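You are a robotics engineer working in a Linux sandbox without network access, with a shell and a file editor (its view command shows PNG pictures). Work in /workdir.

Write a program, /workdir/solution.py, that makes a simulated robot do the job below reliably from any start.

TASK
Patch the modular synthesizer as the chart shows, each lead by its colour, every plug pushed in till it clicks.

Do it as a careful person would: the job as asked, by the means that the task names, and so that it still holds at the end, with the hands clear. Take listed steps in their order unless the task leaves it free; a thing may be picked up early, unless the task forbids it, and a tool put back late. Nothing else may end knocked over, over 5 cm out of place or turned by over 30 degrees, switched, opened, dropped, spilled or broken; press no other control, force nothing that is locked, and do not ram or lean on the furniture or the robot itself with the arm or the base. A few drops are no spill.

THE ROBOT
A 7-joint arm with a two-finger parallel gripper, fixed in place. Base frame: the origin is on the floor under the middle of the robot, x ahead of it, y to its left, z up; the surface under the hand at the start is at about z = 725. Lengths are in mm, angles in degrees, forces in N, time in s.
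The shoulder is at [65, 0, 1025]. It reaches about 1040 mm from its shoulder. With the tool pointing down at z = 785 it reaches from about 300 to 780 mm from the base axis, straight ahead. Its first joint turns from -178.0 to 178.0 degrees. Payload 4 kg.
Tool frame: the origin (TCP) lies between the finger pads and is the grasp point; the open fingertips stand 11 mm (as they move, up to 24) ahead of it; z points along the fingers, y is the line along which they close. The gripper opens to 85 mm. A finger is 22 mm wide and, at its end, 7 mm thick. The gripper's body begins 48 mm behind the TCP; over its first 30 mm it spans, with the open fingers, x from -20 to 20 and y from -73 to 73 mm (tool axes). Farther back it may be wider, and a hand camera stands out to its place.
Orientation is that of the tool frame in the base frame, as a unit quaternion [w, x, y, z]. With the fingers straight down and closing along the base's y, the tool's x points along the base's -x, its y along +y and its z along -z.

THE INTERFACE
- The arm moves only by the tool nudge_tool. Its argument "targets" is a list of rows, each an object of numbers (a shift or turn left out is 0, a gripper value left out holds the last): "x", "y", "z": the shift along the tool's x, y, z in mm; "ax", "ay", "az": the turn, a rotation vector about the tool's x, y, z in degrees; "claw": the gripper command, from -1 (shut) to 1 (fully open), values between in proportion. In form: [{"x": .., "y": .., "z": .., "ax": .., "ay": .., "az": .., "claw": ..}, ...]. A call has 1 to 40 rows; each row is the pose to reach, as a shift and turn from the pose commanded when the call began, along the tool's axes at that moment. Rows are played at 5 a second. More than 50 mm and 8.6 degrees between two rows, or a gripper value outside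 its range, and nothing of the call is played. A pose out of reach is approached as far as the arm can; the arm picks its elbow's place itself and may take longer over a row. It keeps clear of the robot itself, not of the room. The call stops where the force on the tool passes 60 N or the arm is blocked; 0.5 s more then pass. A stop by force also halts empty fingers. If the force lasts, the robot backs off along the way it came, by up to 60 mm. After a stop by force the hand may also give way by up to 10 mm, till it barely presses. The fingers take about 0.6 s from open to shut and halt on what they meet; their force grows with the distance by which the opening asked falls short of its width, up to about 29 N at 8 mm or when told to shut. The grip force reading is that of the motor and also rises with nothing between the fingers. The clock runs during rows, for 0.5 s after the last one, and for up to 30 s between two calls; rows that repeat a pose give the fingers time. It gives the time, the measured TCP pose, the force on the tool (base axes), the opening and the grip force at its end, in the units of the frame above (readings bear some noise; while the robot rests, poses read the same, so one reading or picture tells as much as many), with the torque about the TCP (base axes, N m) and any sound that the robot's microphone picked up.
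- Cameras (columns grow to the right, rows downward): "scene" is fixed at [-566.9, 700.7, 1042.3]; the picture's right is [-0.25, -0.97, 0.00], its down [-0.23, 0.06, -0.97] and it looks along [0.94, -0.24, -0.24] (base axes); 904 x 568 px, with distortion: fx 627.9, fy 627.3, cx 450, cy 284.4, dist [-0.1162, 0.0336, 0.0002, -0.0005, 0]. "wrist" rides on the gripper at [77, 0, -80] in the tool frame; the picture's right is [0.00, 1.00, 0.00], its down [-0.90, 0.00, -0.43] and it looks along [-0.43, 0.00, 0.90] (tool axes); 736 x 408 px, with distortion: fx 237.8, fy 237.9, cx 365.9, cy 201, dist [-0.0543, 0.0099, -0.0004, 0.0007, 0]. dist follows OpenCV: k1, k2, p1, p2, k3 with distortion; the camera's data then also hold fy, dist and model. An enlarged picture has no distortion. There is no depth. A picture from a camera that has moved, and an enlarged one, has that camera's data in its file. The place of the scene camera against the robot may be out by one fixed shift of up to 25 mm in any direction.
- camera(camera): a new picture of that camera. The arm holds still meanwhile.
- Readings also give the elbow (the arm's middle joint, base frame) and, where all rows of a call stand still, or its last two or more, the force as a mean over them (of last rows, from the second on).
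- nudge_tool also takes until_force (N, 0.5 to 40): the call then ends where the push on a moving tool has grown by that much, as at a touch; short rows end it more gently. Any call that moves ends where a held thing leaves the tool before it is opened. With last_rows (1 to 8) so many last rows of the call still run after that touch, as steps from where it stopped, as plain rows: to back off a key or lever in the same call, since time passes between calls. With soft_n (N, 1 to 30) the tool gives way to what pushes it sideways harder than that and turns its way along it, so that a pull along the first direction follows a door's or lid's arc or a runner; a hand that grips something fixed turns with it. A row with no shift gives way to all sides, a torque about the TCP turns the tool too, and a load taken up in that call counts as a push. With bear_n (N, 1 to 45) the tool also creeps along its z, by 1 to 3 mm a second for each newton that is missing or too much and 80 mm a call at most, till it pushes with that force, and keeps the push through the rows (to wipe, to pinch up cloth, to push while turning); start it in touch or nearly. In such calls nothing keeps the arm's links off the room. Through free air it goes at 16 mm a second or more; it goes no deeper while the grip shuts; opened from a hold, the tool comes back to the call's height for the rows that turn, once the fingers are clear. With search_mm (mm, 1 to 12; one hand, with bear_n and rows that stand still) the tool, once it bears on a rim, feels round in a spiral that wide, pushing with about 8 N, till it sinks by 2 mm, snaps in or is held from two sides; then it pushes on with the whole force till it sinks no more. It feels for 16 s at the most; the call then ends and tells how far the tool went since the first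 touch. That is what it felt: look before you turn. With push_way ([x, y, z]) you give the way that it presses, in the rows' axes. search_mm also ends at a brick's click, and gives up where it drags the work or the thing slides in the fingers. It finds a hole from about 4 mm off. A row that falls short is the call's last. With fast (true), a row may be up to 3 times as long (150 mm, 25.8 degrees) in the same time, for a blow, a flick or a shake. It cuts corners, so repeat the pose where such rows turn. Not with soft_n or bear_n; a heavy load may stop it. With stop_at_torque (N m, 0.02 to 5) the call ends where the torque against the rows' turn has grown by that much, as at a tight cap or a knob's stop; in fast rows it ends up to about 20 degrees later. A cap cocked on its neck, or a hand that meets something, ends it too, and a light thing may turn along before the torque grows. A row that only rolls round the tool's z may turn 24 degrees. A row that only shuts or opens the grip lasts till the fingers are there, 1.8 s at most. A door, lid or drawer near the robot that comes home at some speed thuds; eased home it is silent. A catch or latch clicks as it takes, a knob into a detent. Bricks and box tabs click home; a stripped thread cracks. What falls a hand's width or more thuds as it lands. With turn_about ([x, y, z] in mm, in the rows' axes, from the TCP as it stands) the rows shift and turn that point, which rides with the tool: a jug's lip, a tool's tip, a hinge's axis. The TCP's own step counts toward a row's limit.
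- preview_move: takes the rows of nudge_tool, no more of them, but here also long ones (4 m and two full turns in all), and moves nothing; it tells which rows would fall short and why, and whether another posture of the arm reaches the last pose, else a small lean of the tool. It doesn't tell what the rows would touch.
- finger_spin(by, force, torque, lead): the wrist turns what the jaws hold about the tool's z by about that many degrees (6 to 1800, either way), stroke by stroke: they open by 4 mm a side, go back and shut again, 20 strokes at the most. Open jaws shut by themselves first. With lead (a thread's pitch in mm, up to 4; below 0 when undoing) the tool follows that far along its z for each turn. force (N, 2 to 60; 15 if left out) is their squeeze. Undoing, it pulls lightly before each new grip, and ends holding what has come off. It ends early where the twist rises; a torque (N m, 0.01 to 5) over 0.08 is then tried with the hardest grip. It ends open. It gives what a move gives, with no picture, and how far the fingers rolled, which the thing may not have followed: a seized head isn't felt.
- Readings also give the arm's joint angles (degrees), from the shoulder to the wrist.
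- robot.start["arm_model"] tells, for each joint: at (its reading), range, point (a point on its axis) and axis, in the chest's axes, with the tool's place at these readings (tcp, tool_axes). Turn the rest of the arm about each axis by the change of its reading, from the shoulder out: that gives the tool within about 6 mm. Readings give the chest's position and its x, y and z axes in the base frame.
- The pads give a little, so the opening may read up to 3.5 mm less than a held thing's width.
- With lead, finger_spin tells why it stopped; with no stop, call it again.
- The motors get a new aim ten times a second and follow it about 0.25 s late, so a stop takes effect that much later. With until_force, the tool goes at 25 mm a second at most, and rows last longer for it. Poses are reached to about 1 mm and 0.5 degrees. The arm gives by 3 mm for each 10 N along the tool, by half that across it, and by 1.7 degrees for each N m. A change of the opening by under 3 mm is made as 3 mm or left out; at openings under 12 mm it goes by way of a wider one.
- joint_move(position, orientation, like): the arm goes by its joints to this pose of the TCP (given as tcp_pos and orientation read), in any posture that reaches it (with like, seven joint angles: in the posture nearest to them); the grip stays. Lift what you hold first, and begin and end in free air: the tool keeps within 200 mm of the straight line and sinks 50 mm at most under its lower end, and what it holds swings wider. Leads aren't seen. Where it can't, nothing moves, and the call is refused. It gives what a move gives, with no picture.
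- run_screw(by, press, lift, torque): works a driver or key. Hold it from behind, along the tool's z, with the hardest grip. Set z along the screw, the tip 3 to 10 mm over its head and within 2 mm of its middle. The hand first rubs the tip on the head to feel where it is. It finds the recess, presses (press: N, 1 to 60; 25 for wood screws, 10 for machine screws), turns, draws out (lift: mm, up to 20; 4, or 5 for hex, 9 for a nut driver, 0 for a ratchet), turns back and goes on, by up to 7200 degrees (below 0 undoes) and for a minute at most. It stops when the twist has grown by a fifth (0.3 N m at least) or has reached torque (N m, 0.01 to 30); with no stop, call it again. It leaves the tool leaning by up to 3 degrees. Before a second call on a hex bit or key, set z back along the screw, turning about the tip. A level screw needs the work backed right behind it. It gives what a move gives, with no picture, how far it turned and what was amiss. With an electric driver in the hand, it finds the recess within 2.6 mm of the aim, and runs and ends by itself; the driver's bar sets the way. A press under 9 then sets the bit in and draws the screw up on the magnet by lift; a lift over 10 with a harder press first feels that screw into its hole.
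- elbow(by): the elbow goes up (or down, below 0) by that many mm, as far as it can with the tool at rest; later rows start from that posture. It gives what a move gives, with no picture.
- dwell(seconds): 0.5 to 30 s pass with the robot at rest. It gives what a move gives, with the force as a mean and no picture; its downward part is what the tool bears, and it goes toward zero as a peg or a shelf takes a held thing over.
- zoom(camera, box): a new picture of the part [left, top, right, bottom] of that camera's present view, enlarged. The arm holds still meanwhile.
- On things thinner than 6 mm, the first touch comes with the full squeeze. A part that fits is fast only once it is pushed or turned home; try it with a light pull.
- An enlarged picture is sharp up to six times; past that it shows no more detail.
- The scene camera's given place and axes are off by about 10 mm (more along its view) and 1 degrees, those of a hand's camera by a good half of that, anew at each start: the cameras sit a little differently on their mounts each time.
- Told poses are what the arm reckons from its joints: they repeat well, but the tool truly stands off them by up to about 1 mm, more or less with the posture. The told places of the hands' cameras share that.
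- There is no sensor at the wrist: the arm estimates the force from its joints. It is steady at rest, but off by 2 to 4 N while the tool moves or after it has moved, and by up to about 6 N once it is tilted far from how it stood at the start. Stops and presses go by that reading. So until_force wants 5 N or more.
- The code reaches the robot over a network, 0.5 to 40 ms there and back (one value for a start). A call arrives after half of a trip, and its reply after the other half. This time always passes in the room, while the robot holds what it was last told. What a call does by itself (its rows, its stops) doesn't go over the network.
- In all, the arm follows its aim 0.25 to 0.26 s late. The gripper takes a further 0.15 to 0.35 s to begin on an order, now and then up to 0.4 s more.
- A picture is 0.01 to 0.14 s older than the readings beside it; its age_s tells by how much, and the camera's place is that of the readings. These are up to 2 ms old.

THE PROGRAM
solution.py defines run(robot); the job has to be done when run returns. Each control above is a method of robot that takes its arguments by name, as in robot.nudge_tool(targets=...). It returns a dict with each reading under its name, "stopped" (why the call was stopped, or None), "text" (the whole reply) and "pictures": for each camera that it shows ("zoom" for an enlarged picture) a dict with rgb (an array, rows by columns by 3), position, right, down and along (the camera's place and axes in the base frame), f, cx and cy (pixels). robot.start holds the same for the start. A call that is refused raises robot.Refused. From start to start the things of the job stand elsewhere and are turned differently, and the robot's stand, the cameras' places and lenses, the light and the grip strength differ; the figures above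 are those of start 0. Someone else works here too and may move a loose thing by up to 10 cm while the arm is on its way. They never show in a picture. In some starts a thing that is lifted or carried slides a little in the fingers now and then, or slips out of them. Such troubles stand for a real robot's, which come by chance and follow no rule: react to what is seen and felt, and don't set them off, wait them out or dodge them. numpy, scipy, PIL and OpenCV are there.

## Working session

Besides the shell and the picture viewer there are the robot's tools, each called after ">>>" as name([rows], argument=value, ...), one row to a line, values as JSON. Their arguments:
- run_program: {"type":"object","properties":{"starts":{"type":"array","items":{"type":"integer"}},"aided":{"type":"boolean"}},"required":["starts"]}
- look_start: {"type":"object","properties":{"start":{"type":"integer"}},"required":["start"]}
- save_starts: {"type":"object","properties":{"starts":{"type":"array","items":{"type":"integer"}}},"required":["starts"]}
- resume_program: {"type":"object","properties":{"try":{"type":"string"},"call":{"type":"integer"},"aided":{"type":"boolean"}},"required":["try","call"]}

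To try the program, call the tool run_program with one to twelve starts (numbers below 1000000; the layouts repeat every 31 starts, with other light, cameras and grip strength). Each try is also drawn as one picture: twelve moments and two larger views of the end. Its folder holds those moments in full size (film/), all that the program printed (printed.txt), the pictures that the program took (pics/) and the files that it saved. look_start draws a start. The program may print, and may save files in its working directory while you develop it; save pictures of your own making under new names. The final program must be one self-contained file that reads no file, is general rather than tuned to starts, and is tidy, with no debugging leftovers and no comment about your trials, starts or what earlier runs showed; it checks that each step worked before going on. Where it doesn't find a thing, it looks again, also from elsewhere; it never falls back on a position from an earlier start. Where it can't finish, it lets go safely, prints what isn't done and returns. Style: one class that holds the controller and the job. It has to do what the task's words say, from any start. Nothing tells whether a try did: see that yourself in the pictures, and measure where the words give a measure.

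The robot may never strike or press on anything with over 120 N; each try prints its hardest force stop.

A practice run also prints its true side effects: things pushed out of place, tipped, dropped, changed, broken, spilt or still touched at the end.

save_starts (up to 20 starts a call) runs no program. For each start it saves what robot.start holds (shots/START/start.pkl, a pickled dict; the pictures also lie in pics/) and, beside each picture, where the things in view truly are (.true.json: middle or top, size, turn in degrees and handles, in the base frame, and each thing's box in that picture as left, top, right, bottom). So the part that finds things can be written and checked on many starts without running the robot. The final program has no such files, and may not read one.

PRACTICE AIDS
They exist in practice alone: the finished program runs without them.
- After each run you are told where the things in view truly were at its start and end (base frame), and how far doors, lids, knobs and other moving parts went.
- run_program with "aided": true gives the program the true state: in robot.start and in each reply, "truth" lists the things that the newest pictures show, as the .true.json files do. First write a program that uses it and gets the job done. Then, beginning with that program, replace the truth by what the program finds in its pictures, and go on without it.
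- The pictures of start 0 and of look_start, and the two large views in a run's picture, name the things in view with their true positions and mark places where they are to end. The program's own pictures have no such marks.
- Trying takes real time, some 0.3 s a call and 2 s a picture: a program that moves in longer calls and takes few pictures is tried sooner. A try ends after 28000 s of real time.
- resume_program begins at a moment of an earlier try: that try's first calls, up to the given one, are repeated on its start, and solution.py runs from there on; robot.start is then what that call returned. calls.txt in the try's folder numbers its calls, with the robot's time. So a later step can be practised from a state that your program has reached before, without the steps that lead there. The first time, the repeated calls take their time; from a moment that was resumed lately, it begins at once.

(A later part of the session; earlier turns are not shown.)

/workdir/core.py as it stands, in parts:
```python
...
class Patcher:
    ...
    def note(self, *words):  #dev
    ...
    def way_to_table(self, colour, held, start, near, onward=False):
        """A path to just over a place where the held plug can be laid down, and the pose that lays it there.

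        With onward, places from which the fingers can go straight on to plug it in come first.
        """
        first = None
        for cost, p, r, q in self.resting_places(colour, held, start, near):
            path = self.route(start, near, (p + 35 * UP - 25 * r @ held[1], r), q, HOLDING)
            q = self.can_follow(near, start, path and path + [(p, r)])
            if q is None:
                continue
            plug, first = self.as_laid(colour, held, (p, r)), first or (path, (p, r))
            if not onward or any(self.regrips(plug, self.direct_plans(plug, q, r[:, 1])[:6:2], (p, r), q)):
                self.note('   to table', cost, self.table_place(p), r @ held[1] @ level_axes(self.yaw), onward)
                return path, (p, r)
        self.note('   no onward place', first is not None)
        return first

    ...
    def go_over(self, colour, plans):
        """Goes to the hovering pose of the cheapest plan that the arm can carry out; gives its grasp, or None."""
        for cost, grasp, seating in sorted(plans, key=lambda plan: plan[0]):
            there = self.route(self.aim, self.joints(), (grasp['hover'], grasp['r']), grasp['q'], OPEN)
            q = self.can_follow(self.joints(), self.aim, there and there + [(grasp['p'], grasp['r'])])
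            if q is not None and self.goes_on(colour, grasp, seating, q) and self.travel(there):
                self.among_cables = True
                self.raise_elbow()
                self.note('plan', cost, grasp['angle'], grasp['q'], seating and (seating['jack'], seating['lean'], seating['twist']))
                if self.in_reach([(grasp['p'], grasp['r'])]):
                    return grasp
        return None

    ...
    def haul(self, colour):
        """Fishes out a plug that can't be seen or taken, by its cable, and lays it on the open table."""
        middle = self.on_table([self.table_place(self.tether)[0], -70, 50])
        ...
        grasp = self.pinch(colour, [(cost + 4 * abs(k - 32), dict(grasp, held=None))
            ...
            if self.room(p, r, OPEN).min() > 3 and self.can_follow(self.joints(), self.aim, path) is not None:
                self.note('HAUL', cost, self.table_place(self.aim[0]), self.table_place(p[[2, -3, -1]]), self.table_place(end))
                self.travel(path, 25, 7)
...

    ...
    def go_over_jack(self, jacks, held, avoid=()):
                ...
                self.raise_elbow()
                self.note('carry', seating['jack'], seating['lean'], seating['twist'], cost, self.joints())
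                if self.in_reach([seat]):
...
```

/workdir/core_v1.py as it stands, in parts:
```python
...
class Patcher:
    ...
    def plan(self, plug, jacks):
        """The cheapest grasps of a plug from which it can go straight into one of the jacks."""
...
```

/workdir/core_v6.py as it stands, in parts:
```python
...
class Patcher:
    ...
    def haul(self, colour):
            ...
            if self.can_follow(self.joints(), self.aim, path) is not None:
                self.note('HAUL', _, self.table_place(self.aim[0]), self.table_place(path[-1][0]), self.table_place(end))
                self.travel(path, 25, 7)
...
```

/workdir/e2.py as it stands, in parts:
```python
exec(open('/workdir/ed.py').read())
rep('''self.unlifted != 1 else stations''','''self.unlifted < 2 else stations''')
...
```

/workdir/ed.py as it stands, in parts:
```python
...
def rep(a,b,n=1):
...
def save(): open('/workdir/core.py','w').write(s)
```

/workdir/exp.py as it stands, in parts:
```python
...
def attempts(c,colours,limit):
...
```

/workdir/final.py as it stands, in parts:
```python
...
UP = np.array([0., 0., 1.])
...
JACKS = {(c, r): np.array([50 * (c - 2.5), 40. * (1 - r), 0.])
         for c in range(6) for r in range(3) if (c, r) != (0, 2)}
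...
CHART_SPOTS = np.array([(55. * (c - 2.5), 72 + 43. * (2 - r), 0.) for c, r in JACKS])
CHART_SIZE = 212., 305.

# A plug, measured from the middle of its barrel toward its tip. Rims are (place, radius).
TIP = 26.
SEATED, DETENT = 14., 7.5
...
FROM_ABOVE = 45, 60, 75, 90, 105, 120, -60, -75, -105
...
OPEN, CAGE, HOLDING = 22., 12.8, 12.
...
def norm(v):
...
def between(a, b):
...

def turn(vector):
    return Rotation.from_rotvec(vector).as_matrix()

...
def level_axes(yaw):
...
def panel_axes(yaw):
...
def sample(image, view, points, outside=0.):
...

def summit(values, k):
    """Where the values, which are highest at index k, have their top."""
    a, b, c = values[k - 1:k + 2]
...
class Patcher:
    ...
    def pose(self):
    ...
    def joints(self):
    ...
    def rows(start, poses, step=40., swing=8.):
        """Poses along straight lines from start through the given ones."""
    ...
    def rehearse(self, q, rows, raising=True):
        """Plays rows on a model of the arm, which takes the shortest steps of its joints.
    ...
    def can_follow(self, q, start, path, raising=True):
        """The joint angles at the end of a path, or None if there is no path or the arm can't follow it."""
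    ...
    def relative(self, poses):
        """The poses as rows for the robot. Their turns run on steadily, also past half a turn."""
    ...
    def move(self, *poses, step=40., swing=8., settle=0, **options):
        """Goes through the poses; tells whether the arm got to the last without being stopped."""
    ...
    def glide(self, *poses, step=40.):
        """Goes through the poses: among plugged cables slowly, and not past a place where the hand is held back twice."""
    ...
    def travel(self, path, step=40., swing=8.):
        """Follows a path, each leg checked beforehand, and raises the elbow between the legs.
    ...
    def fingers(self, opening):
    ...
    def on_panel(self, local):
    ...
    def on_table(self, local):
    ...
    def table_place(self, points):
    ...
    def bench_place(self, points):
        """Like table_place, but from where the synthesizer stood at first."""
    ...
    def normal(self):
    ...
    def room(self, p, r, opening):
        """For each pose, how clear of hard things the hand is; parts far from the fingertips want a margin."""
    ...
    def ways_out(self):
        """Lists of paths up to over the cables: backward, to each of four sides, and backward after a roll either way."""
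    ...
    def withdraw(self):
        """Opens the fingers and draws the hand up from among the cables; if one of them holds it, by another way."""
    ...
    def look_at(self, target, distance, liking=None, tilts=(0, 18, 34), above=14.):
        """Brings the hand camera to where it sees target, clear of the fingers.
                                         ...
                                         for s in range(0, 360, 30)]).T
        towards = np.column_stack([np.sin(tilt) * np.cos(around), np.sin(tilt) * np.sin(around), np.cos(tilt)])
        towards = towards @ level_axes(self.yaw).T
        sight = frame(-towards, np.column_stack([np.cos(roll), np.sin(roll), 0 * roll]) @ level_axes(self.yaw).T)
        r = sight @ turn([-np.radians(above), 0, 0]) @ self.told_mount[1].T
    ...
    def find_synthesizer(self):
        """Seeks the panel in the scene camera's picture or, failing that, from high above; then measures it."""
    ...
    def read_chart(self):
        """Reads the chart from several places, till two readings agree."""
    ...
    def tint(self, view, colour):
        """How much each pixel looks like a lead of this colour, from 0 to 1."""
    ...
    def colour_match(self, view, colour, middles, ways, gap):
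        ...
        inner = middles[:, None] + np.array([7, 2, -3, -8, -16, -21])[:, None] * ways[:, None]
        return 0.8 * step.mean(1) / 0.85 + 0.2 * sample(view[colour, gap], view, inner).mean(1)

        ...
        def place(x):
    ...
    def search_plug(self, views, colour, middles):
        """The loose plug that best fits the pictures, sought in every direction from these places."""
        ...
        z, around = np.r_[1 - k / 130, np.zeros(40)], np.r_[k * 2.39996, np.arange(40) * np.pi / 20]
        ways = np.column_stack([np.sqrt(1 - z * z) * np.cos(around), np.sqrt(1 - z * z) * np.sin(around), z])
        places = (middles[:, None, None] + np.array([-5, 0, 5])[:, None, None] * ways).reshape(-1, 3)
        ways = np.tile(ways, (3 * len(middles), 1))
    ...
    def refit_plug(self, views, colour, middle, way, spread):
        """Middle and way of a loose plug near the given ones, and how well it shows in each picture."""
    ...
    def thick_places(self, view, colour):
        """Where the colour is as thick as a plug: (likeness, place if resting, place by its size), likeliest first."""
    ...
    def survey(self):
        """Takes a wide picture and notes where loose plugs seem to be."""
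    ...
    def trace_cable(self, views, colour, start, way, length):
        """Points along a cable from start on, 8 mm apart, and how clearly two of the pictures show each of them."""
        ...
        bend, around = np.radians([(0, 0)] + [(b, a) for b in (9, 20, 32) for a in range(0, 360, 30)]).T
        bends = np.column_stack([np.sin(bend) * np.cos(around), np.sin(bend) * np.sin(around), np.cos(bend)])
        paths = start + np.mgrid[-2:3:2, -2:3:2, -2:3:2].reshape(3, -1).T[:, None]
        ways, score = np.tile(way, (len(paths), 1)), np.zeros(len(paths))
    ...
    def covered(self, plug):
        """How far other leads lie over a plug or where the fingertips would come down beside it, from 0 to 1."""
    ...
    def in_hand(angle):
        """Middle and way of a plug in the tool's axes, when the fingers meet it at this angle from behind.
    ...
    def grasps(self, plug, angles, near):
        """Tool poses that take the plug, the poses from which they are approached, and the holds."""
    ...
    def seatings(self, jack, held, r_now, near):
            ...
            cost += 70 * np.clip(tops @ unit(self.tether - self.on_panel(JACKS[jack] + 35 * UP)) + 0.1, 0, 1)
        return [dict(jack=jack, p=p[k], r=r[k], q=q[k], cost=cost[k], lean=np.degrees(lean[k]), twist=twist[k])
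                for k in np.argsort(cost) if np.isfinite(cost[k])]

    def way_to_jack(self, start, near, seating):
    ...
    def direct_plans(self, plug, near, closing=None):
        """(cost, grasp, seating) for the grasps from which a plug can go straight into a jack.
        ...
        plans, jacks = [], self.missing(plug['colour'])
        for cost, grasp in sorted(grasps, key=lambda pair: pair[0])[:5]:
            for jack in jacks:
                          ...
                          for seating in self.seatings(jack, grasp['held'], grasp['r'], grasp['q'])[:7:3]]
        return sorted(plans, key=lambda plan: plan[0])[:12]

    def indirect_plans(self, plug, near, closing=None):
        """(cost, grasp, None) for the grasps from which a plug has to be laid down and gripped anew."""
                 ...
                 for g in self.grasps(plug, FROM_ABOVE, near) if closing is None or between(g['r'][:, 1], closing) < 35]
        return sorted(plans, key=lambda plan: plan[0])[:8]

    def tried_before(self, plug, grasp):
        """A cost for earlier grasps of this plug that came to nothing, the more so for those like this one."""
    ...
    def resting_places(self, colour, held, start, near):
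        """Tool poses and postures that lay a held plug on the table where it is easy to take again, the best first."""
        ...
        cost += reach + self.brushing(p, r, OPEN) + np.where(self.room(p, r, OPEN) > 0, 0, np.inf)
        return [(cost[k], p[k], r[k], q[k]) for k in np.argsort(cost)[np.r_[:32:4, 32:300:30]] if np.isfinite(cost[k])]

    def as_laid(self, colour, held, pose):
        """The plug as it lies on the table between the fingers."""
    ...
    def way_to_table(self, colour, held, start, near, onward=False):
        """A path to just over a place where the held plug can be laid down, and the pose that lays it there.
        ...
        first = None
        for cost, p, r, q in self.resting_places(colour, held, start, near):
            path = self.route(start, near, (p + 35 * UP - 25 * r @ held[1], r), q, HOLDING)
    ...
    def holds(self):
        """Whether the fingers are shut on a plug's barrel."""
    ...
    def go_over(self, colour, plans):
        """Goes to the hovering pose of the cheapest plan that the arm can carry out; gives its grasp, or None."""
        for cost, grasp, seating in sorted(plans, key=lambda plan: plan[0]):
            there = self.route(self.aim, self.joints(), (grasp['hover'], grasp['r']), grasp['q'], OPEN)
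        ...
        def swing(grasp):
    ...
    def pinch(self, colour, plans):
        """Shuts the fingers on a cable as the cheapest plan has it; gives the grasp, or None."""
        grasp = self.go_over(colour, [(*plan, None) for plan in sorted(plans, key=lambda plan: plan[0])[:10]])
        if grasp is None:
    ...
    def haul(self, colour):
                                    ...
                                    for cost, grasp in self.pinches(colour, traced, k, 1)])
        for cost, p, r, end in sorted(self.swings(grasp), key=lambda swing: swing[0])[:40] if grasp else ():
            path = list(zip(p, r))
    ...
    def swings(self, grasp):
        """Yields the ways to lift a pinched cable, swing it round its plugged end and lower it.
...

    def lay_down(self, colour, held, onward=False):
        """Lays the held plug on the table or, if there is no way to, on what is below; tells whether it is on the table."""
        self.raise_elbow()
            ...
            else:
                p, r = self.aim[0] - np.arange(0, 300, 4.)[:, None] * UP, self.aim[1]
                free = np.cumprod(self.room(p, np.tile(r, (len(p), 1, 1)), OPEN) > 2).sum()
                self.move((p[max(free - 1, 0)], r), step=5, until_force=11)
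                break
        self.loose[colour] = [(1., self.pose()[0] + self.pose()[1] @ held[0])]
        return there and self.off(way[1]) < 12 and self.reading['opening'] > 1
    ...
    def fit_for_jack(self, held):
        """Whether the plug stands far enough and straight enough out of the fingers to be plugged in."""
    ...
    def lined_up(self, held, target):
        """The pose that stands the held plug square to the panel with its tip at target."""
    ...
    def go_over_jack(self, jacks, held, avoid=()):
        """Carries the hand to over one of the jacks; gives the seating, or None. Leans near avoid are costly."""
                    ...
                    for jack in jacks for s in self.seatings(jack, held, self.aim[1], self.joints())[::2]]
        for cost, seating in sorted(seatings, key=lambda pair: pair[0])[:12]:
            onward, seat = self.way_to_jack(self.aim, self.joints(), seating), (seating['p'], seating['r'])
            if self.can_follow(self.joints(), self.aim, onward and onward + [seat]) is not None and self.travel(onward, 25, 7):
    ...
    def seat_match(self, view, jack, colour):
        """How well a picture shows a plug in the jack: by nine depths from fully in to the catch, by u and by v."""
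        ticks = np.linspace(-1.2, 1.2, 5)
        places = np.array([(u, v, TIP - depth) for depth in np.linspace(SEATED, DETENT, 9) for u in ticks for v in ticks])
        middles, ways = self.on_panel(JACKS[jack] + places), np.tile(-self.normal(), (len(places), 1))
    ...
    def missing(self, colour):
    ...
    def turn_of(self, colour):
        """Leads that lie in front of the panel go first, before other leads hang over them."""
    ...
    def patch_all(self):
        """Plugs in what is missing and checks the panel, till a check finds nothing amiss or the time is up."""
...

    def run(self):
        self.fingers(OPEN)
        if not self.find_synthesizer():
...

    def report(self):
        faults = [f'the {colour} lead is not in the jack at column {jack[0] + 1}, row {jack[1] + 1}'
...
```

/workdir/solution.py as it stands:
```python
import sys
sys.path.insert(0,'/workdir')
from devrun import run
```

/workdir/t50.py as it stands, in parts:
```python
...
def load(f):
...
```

```bash
cd /workdir; rm -f mode.txt; grep -l Traceback runs/02[0-5]*/log.txt; grep -h -A12 Traceback runs/0{19,20,21,22,23,24,25}*/log.txt | tail -30; cp core.py core_v9.py; python build.py; awk 'length>120{print FILENAME":"NR": "$0}' final.py
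```

```text
unused in way_to_table {'cost'}
unused in go_over {'cost'}
unused in go_over_jack {'cost'}
UNDEFINED in swings {'product'}
undefined attrs set() unused set()
lines 2149 long 29
final.py:379:             rows.append(dict(zip(('x', 'y', 'z', 'ax', 'ay', 'az'), map(float, np.r_[r0.T @ (p - p0), np.degrees(swing)]))))
final.py:402:         """Goes through the poses: among plugged cables slowly, and not past a place where the hand is held back twice."""
final.py:437:             rehearsal = self.snags < 3 and (self.rehearse(self.joints(), rows) or self.rehearse(self.joints(), rows, False))
final.py:619:         """Lists of paths up to over the cables: backward, to each of four sides, and backward after a roll either way."""
final.py:628:             return [(p, rolled)] * bool(roll) + [(bend, rolled)] + [(np.r_[bend[:2], top], rolled)] * int(top > bend[2] + 1)
final.py:847:         self.look_at(self.origin, 330, lambda t, r: between(t, self.normal()) + 30 * np.abs(r[..., 0] @ across), above=20.)
final.py:955:         for u, v, distance in ((0, -.7, 370), (-.3, -.6, 400), (.3, -.6, 400), (0, -.4, 340), (0, -1, 300), (0, -.3, 430)):
final.py:1056:         step = sample(view[colour, gap], view, points - gap * normals) - sample(view[colour, gap], view, points + gap * normals)
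final.py:1101:                 step = np.linalg.solve((jacobian.T * weight) @ jacobian + np.eye(len(x)), jacobian.T @ (weight * offset) - x)
final.py:1190:         ways = np.tile(np.column_stack([np.cos(tilt) * np.cos(around), np.cos(tilt) * np.sin(around), np.sin(tilt)]), (3, 1))
final.py:1214:         places = [place for place in self.thick_places(view, colour) if norm(np.cross(place[1] - view['eye'], sight)) < reach]
final.py:1295:         """Places a plug between the open fingers anew; tells whether it is farther off than their shutting makes good."""
final.py:1298:         middle, way, match = self.refit_plug([view], colour, plug['middle'], plug['way'], 3.) if kept[2][0] < 0.6 else kept
final.py:1351:         return np.any([(sample(self.tint(view, c), view, points) > 0.9) & (on_table | (c != 'white')) for c in colours], 0)
final.py:1461:         plans = [(120 + g['cost'] + 0.2 * abs(abs(g['angle']) - 75) + 30 * (g['angle'] < 0) + self.tried_before(plug, g), g, None)
final.py:1471:         """Whether the arm could get on from a grasp, made with these joint angles, to a seating or else to the table."""
final.py:1502:         cost += np.maximum(-160 - self.bench_place(body)[..., 1].min(1), 0) + 2.5 * len(self.plugged) * (np.abs(u) < 190)
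final.py:1523:         return dict(colour=colour, middle=middle + UP * (6 - self.table_place(middle)[2]), way=way * np.sign(way @ r @ held[1]))
final.py:1674:         """Points along the cable that leaves start along way, as pictures of middle show it; their clearness; the pictures."""
final.py:1688:         """(cost, grasp) for pinching a traced cable at its point k, deep between the pads. Its loose end lies towards 1 or -1."""
final.py:1772:         """Lays the held plug on the table or, if there is no way to, on what is below; tells whether it is on the table."""
final.py:1795:         """Lays the held plug down and takes it again from behind; the fingers stay round it. Gives the hold, or None."""
final.py:1866:         return self.holds() and between(way, UP) < 52 and way[0] > 0 and abs(way[1]) < 0.17 and middle[2] + TIP * way[2] > 37
final.py:1956:             if self.move(self.lined_up(held, self.on_panel(JACKS[jack] - DETENT * UP)), step=5, settle=1, until_force=16):
final.py:1971:             if self.can_follow(self.joints(), self.aim, onward and onward + [seat]) is not None and self.travel(onward, 25, 7):
final.py:2012:             costs = [min([plan[0] for plan in self.direct_plans(plug, self.joints())] + [170]) + 100 * self.covered(plug)
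final.py:2045:         places = np.array([(u, v, TIP - depth) for depth in np.linspace(SEATED, DETENT, 9) for u in ticks for v in ticks])
final.py:2086:         if self.go_over_jack([jack], held) and self.glide(self.lined_up(held, self.on_panel(JACKS[jack] + 50 * UP)), step=18):
final.py:2114:                 colour = min(waiting, key=lambda c: (attempts[c] // 8, len(self.missing(c)), c != last, self.turn_of(c)))
```

```bash
cd /workdir; cat > ed3.py <<'EOF'
exec(open('/workdir/ed.py').read())
rep("""            rows.append(dict(zip(('x', 'y', 'z', 'ax', 'ay', 'az'), map(float, np.r_[r0.T @ (p - p0), np.degrees(swing)]))))
""","""            values = np.r_[r0.T @ (p - p0), np.degrees(swing)]
            rows.append(dict(zip(('x', 'y', 'z', 'ax', 'ay', 'az'), map(float, values))))
""")
rep('''"""Goes through the poses: among plugged cables slowly, and not past a place where the hand is held back twice."""''',
    '''"""Goes through the poses: among plugged cables slowly, and not past a place that holds the hand back twice."""''')
rep("""            rehearsal = self.snags < 3 and (self.rehearse(self.joints(), rows) or self.rehearse(self.joints(), rows, False))
""","""            q = self.joints()
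            rehearsal = self.snags < 3 and (self.rehearse(q, rows) or self.rehearse(q, rows, False))
""")
rep('''"""Lists of paths up to over the cables: backward, to each of four sides, and backward after a roll either way."""''',
    '''"""Lists of paths up to over the cables: backward, to each of four sides, and backward after either roll."""''')
rep("""            return [(p, rolled)] * bool(roll) + [(bend, rolled)] + [(np.r_[bend[:2], top], rolled)] * int(top > bend[2] + 1)
""","""            places = [p] * bool(roll) + [bend] + [np.r_[bend[:2], top]] * int(top > bend[2] + 1)
            return [(place, rolled) for place in places]
""")
rep("""        self.look_at(self.origin, 330, lambda t, r: between(t, self.normal()) + 30 * np.abs(r[..., 0] @ across), above=20.)
""","""        self.look_at(self.origin, 330, lambda t, r: between(t, self.normal()) + 30 * np.abs(r[..., 0] @ across),
                     above=20.)
""")
rep("""        for u, v, distance in ((0, -.7, 370), (-.3, -.6, 400), (.3, -.6, 400), (0, -.4, 340), (0, -1, 300), (0, -.3, 430)):
""","""        for u, v, distance in CHART_SIGHTINGS:
""")
rep("""CHART_SIZE = 212., 305.
""","""CHART_SIZE = 212., 305.
CHART_SIGHTINGS = (0, -.7, 370), (-.3, -.6, 400), (.3, -.6, 400), (0, -.4, 340), (0, -1, 300), (0, -.3, 430)
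""")
rep("""        step = sample(view[colour, gap], view, points - gap * normals) - sample(view[colour, gap], view, points + gap * normals)
""","""        tint = view[colour, gap]
        step = sample(tint, view, points - gap * normals) - sample(tint, view, points + gap * normals)
""")
rep("0.2 * sample(view[colour, gap], view, inner).mean(1)","0.2 * sample(tint, view, inner).mean(1)")
rep("""                step = np.linalg.solve((jacobian.T * weight) @ jacobian + np.eye(len(x)), jacobian.T @ (weight * offset) - x)
""","""                weighted = jacobian.T * weight
                step = np.linalg.solve(weighted @ jacobian + np.eye(len(x)), weighted @ offset - x)
""")
rep("""        ways = np.tile(np.column_stack([np.cos(tilt) * np.cos(around), np.cos(tilt) * np.sin(around), np.sin(tilt)]), (3, 1))
""","""        ways = np.tile(direction(np.pi / 2 - tilt, around), (3, 1))
""")
rep("""        towards = np.column_stack([np.sin(tilt) * np.cos(around), np.sin(tilt) * np.sin(around), np.cos(tilt)])
        towards = towards @ level_axes(self.yaw).T
""","""        towards = direction(tilt, around) @ level_axes(self.yaw).T
""")
rep("""        bends = np.column_stack([np.sin(bend) * np.cos(around), np.sin(bend) * np.sin(around), np.cos(bend)])
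""","""        bends = direction(bend, around)
""")
rep("""        ways = np.column_stack([np.sqrt(1 - z * z) * np.cos(around), np.sqrt(1 - z * z) * np.sin(around), z])
""","""        ways = direction(np.arccos(z), around)
""")
rep("""def turn(vector):
""",'''def direction(tilt, around):
    """Unit vectors that lean from z by tilt, toward the heading around."""
    return np.column_stack([np.sin(tilt) * np.cos(around), np.sin(tilt) * np.sin(around), np.cos(tilt)])


def turn(vector):
''')
rep("""        places = [place for place in self.thick_places(view, colour) if norm(np.cross(place[1] - view['eye'], sight)) < reach]
""","""        places = [place for place in self.thick_places(view, colour)
                  if norm(np.cross(place[1] - view['eye'], sight)) < reach]
""")
rep('''"""Places a plug between the open fingers anew; tells whether it is farther off than their shutting makes good."""''',
    '''"""Places a plug between the open fingers anew; tells whether it is farther off than their shutting mends."""''')
rep("""        middle, way, match = self.refit_plug([view], colour, plug['middle'], plug['way'], 3.) if kept[2][0] < 0.6 else kept
""","""        middle, way, match = kept
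        if match[0] < 0.6:
            middle, way, match = self.refit_plug([view], colour, plug['middle'], plug['way'], 3.)
""")
rep("""        return np.any([(sample(self.tint(view, c), view, points) > 0.9) & (on_table | (c != 'white')) for c in colours], 0)
""","""        return np.any([(sample(self.tint(view, c), view, points) > 0.9) & (on_table | (c != 'white'))
                       for c in colours], 0)
""")
rep("""        plans = [(120 + g['cost'] + 0.2 * abs(abs(g['angle']) - 75) + 30 * (g['angle'] < 0) + self.tried_before(plug, g), g, None)
                 for g in self.grasps(plug, FROM_ABOVE, near) if closing is None or between(g['r'][:, 1], closing) < 35]
""","""        plans = [(120 + g['cost'] + 0.2 * abs(abs(g['angle']) - 75) + 30 * (g['angle'] < 0)
                  + self.tried_before(plug, g), g, None)
                 for g in self.grasps(plug, FROM_ABOVE, near) if closing is None or between(g['r'][:, 1], closing) < 35]
""")
rep('''"""Whether the arm could get on from a grasp, made with these joint angles, to a seating or else to the table."""''',
    '''"""Whether the arm could get on from a grasp, made with these joint angles, to a seating or to the table."""''')
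rep("""        cost += np.maximum(-160 - self.bench_place(body)[..., 1].min(1), 0) + 2.5 * len(self.plugged) * (np.abs(u) < 190)
""","""        cost += np.maximum(-160 - self.bench_place(body)[..., 1].min(1), 0)
        cost += 2.5 * len(self.plugged) * (np.abs(u) < 190)
""")
rep("""        return dict(colour=colour, middle=middle + UP * (6 - self.table_place(middle)[2]), way=way * np.sign(way @ r @ held[1]))
""","""        return dict(colour=colour, middle=middle + UP * (6 - self.table_place(middle)[2]),
                    way=way * np.sign(way @ r @ held[1]))
""")
rep('''"""Points along the cable that leaves start along way, as pictures of middle show it; their clearness; the pictures."""''',
    '''"""Traces the cable that leaves start along way in pictures of middle.

        Gives its points, how clearly each of them shows, and the pictures.
        """''')
rep('''"""(cost, grasp) for pinching a traced cable at its point k, deep between the pads. Its loose end lies towards 1 or -1."""''',
    '''"""(cost, grasp) for pinching a traced cable at its point k, deep between the pads.

        towards is 1 if its loose end lies on along the trace, and -1 if it lies at the trace's start.
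        """''')
rep('''"""Lays the held plug on the table or, if there is no way to, on what is below; tells whether it is on the table."""''',
    '''"""Lays the held plug on the table or, failing that, on what is below; tells whether it is on the table."""''')
rep('''"""Lays the held plug down and takes it again from behind; the fingers stay round it. Gives the hold, or None."""''',
    '''"""Lays the held plug down and takes it again from behind, the fingers round it. Gives the hold, or None."""''')
rep("""        return self.holds() and between(way, UP) < 52 and way[0] > 0 and abs(way[1]) < 0.17 and middle[2] + TIP * way[2] > 37
""","""        straight = between(way, UP) < 52 and way[0] > 0 and abs(way[1]) < 0.17
        return self.holds() and straight and middle[2] + TIP * way[2] > 37
""")
rep("""            if self.move(self.lined_up(held, self.on_panel(JACKS[jack] - DETENT * UP)), step=5, settle=1, until_force=16):
""","""            astride = self.lined_up(held, self.on_panel(JACKS[jack] - DETENT * UP))
            if self.move(astride, step=5, settle=1, until_force=16):
""")
rep("""        for cost, seating in sorted(seatings, key=lambda pair: pair[0])[:12]:
""","""        for _, seating in cheapest(seatings, 12):
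""")
rep("""            if self.can_follow(self.joints(), self.aim, onward and onward + [seat]) is not None and self.travel(onward, 25, 7):
""","""            q = self.can_follow(self.joints(), self.aim, onward and onward + [seat])
            if q is not None and self.travel(onward, 25, 7):
""")
rep("seating['twist'], cost, self.joints())","seating['twist'], _, self.joints())")
rep("""            costs = [min([plan[0] for plan in self.direct_plans(plug, self.joints())] + [170]) + 100 * self.covered(plug)
                     for plug in plugs]
""","""            costs = [min([plan[0] for plan in self.direct_plans(plug, self.joints())] + [170])
                     + 100 * self.covered(plug) for plug in plugs]
""")
rep("""        places = np.array([(u, v, TIP - depth) for depth in np.linspace(SEATED, DETENT, 9) for u in ticks for v in ticks])
""","""        places = np.array([(u, v, TIP - depth) for depth, u, v in product(np.linspace(SEATED, DETENT, 9), ticks, ticks)])
""".replace("np.linspace(SEATED, DETENT, 9)","depths"))
rep("""        ticks = np.linspace(-1.2, 1.2, 5)
""","""        depths, ticks = np.linspace(SEATED, DETENT, 9), np.linspace(-1.2, 1.2, 5)
""")
rep("""        if self.go_over_jack([jack], held) and self.glide(self.lined_up(held, self.on_panel(JACKS[jack] + 50 * UP)), step=18):
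""","""        above = self.on_panel(JACKS[jack] + 50 * UP)
        if self.go_over_jack([jack], held) and self.glide(self.lined_up(held, above), step=18):
""")
rep("""                colour = min(waiting, key=lambda c: (attempts[c] // 8, len(self.missing(c)), c != last, self.turn_of(c)))
""","""                colour = min(waiting,
                             key=lambda c: (attempts[c] // 8, len(self.missing(c)), c != last, self.turn_of(c)))
""")
# cheapest()
rep("""def summit(values, k):
""",'''def cheapest(options, count=None):
    """The first so many of the options, each of which begins with its cost, in the order of their costs."""
    return sorted(options, key=lambda option: option[0])[:count]


def summit(values, k):
''')
rep("for cost, grasp in sorted(grasps, key=lambda pair: pair[0])[:5]:","for cost, grasp in cheapest(grasps, 5):")
rep("return sorted(plans, key=lambda plan: plan[0])[:12]","return cheapest(plans, 12)")
rep("return sorted(plans, key=lambda plan: plan[0])[:8]","return cheapest(plans, 8)")
rep("for cost, grasp, seating in sorted(plans, key=lambda plan: plan[0]):","for _, grasp, seating in cheapest(plans):")
rep("self.note('plan', cost,","self.note('plan', _,")
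rep("for plan in sorted(plans, key=lambda plan: plan[0])[:10]]","for plan in cheapest(plans, 10)]")
rep("for cost, p, r, end in sorted(self.swings(grasp), key=lambda swing: swing[0])[:40] if grasp else ():","for _, p, r, end in cheapest(self.swings(grasp), 40) if grasp else ():")
rep("self.note('HAUL', cost,","self.note('HAUL', _,")
rep("for cost, p, r, q in self.resting_places(colour, held, start, near):","for p, r, q in self.resting_places(colour, held, start, near):")
rep("self.note('   to table', cost,","self.note('   to table', 0,")
rep("return [(cost[k], p[k], r[k], q[k]) for k in","return [(p[k], r[k], q[k]) for k in")
# seatings: keep only what is used
rep("""        return [dict(jack=jack, p=p[k], r=r[k], q=q[k], cost=cost[k], lean=np.degrees(lean[k]), twist=twist[k])
                for k in np.argsort(cost) if np.isfinite(cost[k])]
""","""        return [dict(jack=jack, p=p[k], r=r[k], q=q[k], cost=cost[k]) for k in np.argsort(cost) if np.isfinite(cost[k])]
""")
rep("(seating['jack'], seating['lean'], seating['twist']))","(seating['jack'], -seating['r'][:, 2] @ panel_axes(self.yaw)))")
rep("self.note('carry', seating['jack'], seating['lean'], seating['twist'], _,","self.note('carry', seating['jack'], -seating['r'][:, 2] @ panel_axes(self.yaw), _,")
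# lowering and letting go
rep("""                p, r = self.aim[0] - np.arange(0, 300, 4.)[:, None] * UP, self.aim[1]
                free = np.cumprod(self.room(p, np.tile(r, (len(p), 1, 1)), OPEN) > 2).sum()
                self.move((p[max(free - 1, 0)], r), step=5, until_force=11)
                break
""","""                self.lower()
                break
""")
rep("""    def lay_down(self, colour, held, onward=False):
""",'''    def lower(self):
        """Lowers the hand till what it holds rests on whatever is below."""
        p, r = self.aim[0] - np.arange(0, 300, 4.)[:, None] * UP, self.aim[1]
        free = np.cumprod(self.room(p, np.tile(r, (len(p), 1, 1)), OPEN) > 2).sum()
        self.move((p[max(free - 1, 0)], r), step=5, until_force=11)

    def lay_down(self, colour, held, onward=False):
''')
between("    def run(self):\n","    def report(self):",'''    def let_go(self):
        """Sets down whatever the fingers hold, and draws the hand clear."""
        self.aim, self.tether, self.unsure = self.pose(), None, True
        if self.opening <= HOLDING:
            self.among_cables = True
            self.lower()
        self.withdraw()

    def run(self):
        self.fingers(OPEN)
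        if not self.find_synthesizer():
            print('Nothing is patched: the synthesizer was not found.')
            return
        if not self.read_chart():
            print('Nothing is patched: the chart could not be read.')
            return
        for u, v in ((240, -30), (0, -130), (-240, -30)):
            self.look_at(self.on_table([u, v, 0]), 330)
            self.survey()
        for _ in range(3):
            try:
                self.patch_all()
                break
            except self.robot.Refused as error:
                print(f'The robot refused a call: {error}')
                self.let_go()
        self.look_at(self.origin, 430, tilts=(0, 18))
        self.report()

''')
save()
EOF
cat ed.py; python ed3.py && python build.py && awk 'length>120{print FILENAME":"NR": "$0}' final.py; tail -50 final.py
```

```text
s=open('/workdir/core.py').read()
def rep(a,b,n=1):
    global s
    assert s.count(a)>=1,a
    assert n==0 or s.count(a)==n,(s.count(a),a)
    s=s.replace(a,b)
def between(a,b,new):
    global s
    i=s.index(a); j=s.index(b,i) if b else len(s)
    s=s[:i]+new+s[j:]
def save(): open('/workdir/core.py','w').write(s)
UNDEFINED in swings {'product'}
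UNDEFINED in seat_match {'product'}
UNDEFINED in run {'error'}
undefined attrs set() unused set()
lines 2201 long 0
                self.tried, self.unlifted = (self.tried[-7:], self.unlifted) if colour == last else ([], 0)
                self.plug_in(colour)
                attempts[colour], last, checked = attempts[colour] + 1, colour, False
                self.unsure |= attempts[colour] % 8 == 6
                if not self.plugged and sum(attempts.values()) % 5 == 0 and not self.find_synthesizer():
                    break
            elif doubtful:
                self.push_again(doubtful[0])
                checked = False
            else:
                break

    def let_go(self):
        """Sets down whatever the fingers hold, and draws the hand clear."""
        self.aim, self.tether, self.unsure = self.pose(), None, True
        if self.opening <= HOLDING:
            self.among_cables = True
            self.lower()
        self.withdraw()

    def run(self):
        self.fingers(OPEN)
        if not self.find_synthesizer():
            print('Nothing is patched: the synthesizer was not found.')
            return
        if not self.read_chart():
            print('Nothing is patched: the chart could not be read.')
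            return
        for u, v in ((240, -30), (0, -130), (-240, -30)):
            self.look_at(self.on_table([u, v, 0]), 330)
            self.survey()
        for _ in range(3):
            try:
                self.patch_all()
                break
            except self.robot.Refused as error:
                print(f'The robot refused a call: {error}')
                self.let_go()
        self.look_at(self.origin, 430, tilts=(0, 18))
        self.report()

    def report(self):
        faults = [f'the {colour} lead is not in the jack at column {jack[0] + 1}, row {jack[1] + 1}'
                  for colour in self.patch for jack in self.missing(colour)]
        faults += [f'the plug at column {column + 1}, row {row + 1} has not clicked' for column, row in self.unclicked]
        print('Not done: ' + '; '.join(faults) + '.' if faults else f'All {len(self.plugged)} plugs are in.')


def run(robot):
    Patcher(robot).run()
```

```bash
cd /workdir; cat > t61.py <<'EOF'
import glob,pickle,numpy as np, importlib
import core_v9, final
class F:
    Refused=Exception
    start=pickle.load(open('runs/025_start57/start.pkl','rb'))
def mk(mod,f):
    c=mod.Patcher(F()); d=pickle.load(open(f,'rb'))
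    for k,v in d['state'].items(): setattr(c,k,v)
    return c,d
def flat(x):
    if isinstance(x,dict): return np.concatenate([flat(x[k]) for k in sorted(x) if k not in('lean','twist','views','colour')]+[np.zeros(0)])
    if isinstance(x,(list,tuple)): return np.concatenate([flat(a) for a in x]+[np.zeros(0)])
    if x is None: return np.zeros(1)
    return np.ravel(np.array(x,float))
def same(n,a,b):
    a,b=flat(a),flat(b); print(n,a.shape,b.shape,np.abs(a-b).max(initial=0) if a.shape==b.shape else 'DIFF')
f=sorted(glob.glob('runs/025_start57/d/*examine_red.pkl'))[0]
res=[]
for mod in (core_v9,final):
    c,d=mk(mod,f); v=d['view']; m,mid,way=d['plugs'][0]; c.overview=v
    plug=dict(colour='red',middle=mid,way=way,views=[v]); q=np.array([20,20,0,100,0,50,0.])
    o={}
    o['thick']=c.thick_places(v,'red')
    o['search']=c.search_plug([v],'red',mid[None])
    o['direct']=c.direct_plans(plug,q); o['indirect']=c.indirect_plans(plug,q)
    g=o['indirect'][0][1]
    rp=c.resting_places('red',g['held'],(g['p']+50*mod.UP,g['r']),g['q']); o['rest']=[x[-3:] for x in rp]
    o['table']=c.way_to_table('red',g['held'],(g['p']+50*mod.UP,g['r']),g['q'])
    o['cable']=c.trace_cable([v,v],'red',mid-23*way,-way,60)
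    o['seat']=c.seat_match(v,(1,1),'red'); o['cov']=c.covered(plug)
    c.aim=(g['p'],g['r']); o['ways']=c.ways_out(); o['rel']=c.relative([(g['hover'],g['r'])])
    got=[]; c.go_to_best=lambda p,r,cost: got.append((p,r,cost)); c.look_at(mid,250); o['look']=got
    o['fit']=[c.fit_for_jack(c.in_hand(30))]; o['laid']=c.as_laid('red',g['held'],(g['p'],g['r']))
    res.append(o)
for k in res[0]: same(k,res[0][k],res[1][k])
EOF
python t61.py; grep -n -i -E "dev\b|start [0-9]|trial|debug|print\(|open\(|import " final.py; grep -n -B1 -A1 -E "^\s*$" final.py | awk 'BEGIN{p=0} /^[0-9]+:\s*$/{if(p&&$0+0==p+1)print "double blank at",p; p=$0+0}' | head -40
```

```text
thick (14,) (14,) 4.440892098500626e-16
search (7,) (7,) 7.16227077646181e-12
direct (636,) (636,) 0.0
indirect (256,) (256,) 0.0
rest (323,) (323,) 0.0
table (36,) (36,) 0.0
cable (32,) (32,) 0.0
seat (225,) (225,) 0.0
cov (1,) (1,) 0.0
ways (576,) (576,) 0.0
rel (6,) (6,) 0.0
look (2652,) (2652,) 0.0
fit (1,) (1,) 0.0
laid (6,) (6,) 0.0
2:from itertools import product
4:import cv2
5:import numpy as np
6:from scipy.optimize import least_squares
7:from scipy.spatial.transform import Rotation
2175:            print('Nothing is patched: the synthesizer was not found.')
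2178:            print('Nothing is patched: the chart could not be read.')
2188:                print(f'The robot refused a call: {error}')
2197:        print('Not done: ' + '; '.join(faults) + '.' if faults else f'All {len(self.plugged)} plugs are in.')
double blank at 59
double blank at 64
double blank at 68
double blank at 72
double blank at 77
double blank at 81
double blank at 85
double blank at 90
double blank at 95
double blank at 102
double blank at 107
double blank at 111
double blank at 124
double blank at 132
double blank at 142
double blank at 146
double blank at 150
double blank at 155
double blank at 161
double blank at 166
double blank at 176
double blank at 187
double blank at 192
double blank at 2198
```

```bash
cd /workdir; cp solution.py stub.py; cp core.py core_v10.py; python build.py /workdir/solution.py; cp solution.py final_v10.py; head -12 solution.py
```

```text
UNDEFINED in swings {'product'}
UNDEFINED in seat_match {'product'}
UNDEFINED in run {'error'}
undefined attrs set() unused set()
lines 2201 long 0
"""Patches a modular synthesizer as its chart shows. Lengths are in mm, forces in N."""
from itertools import product

import cv2
import numpy as np
from scipy.optimize import least_squares
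from scipy.spatial.transform import Rotation

UP = np.array([0., 0., 1.])

# The arm: its joints' axes when it stands upright, and the elbow's swings that plans allow.
JOINT_AXES = np.array([(0, 0, 1), (0, 1, 0), (0, 0, -1), (0, 1, 0), (0, 0, -1), (0, 1, 0), (0, 0, -1)], float)
```

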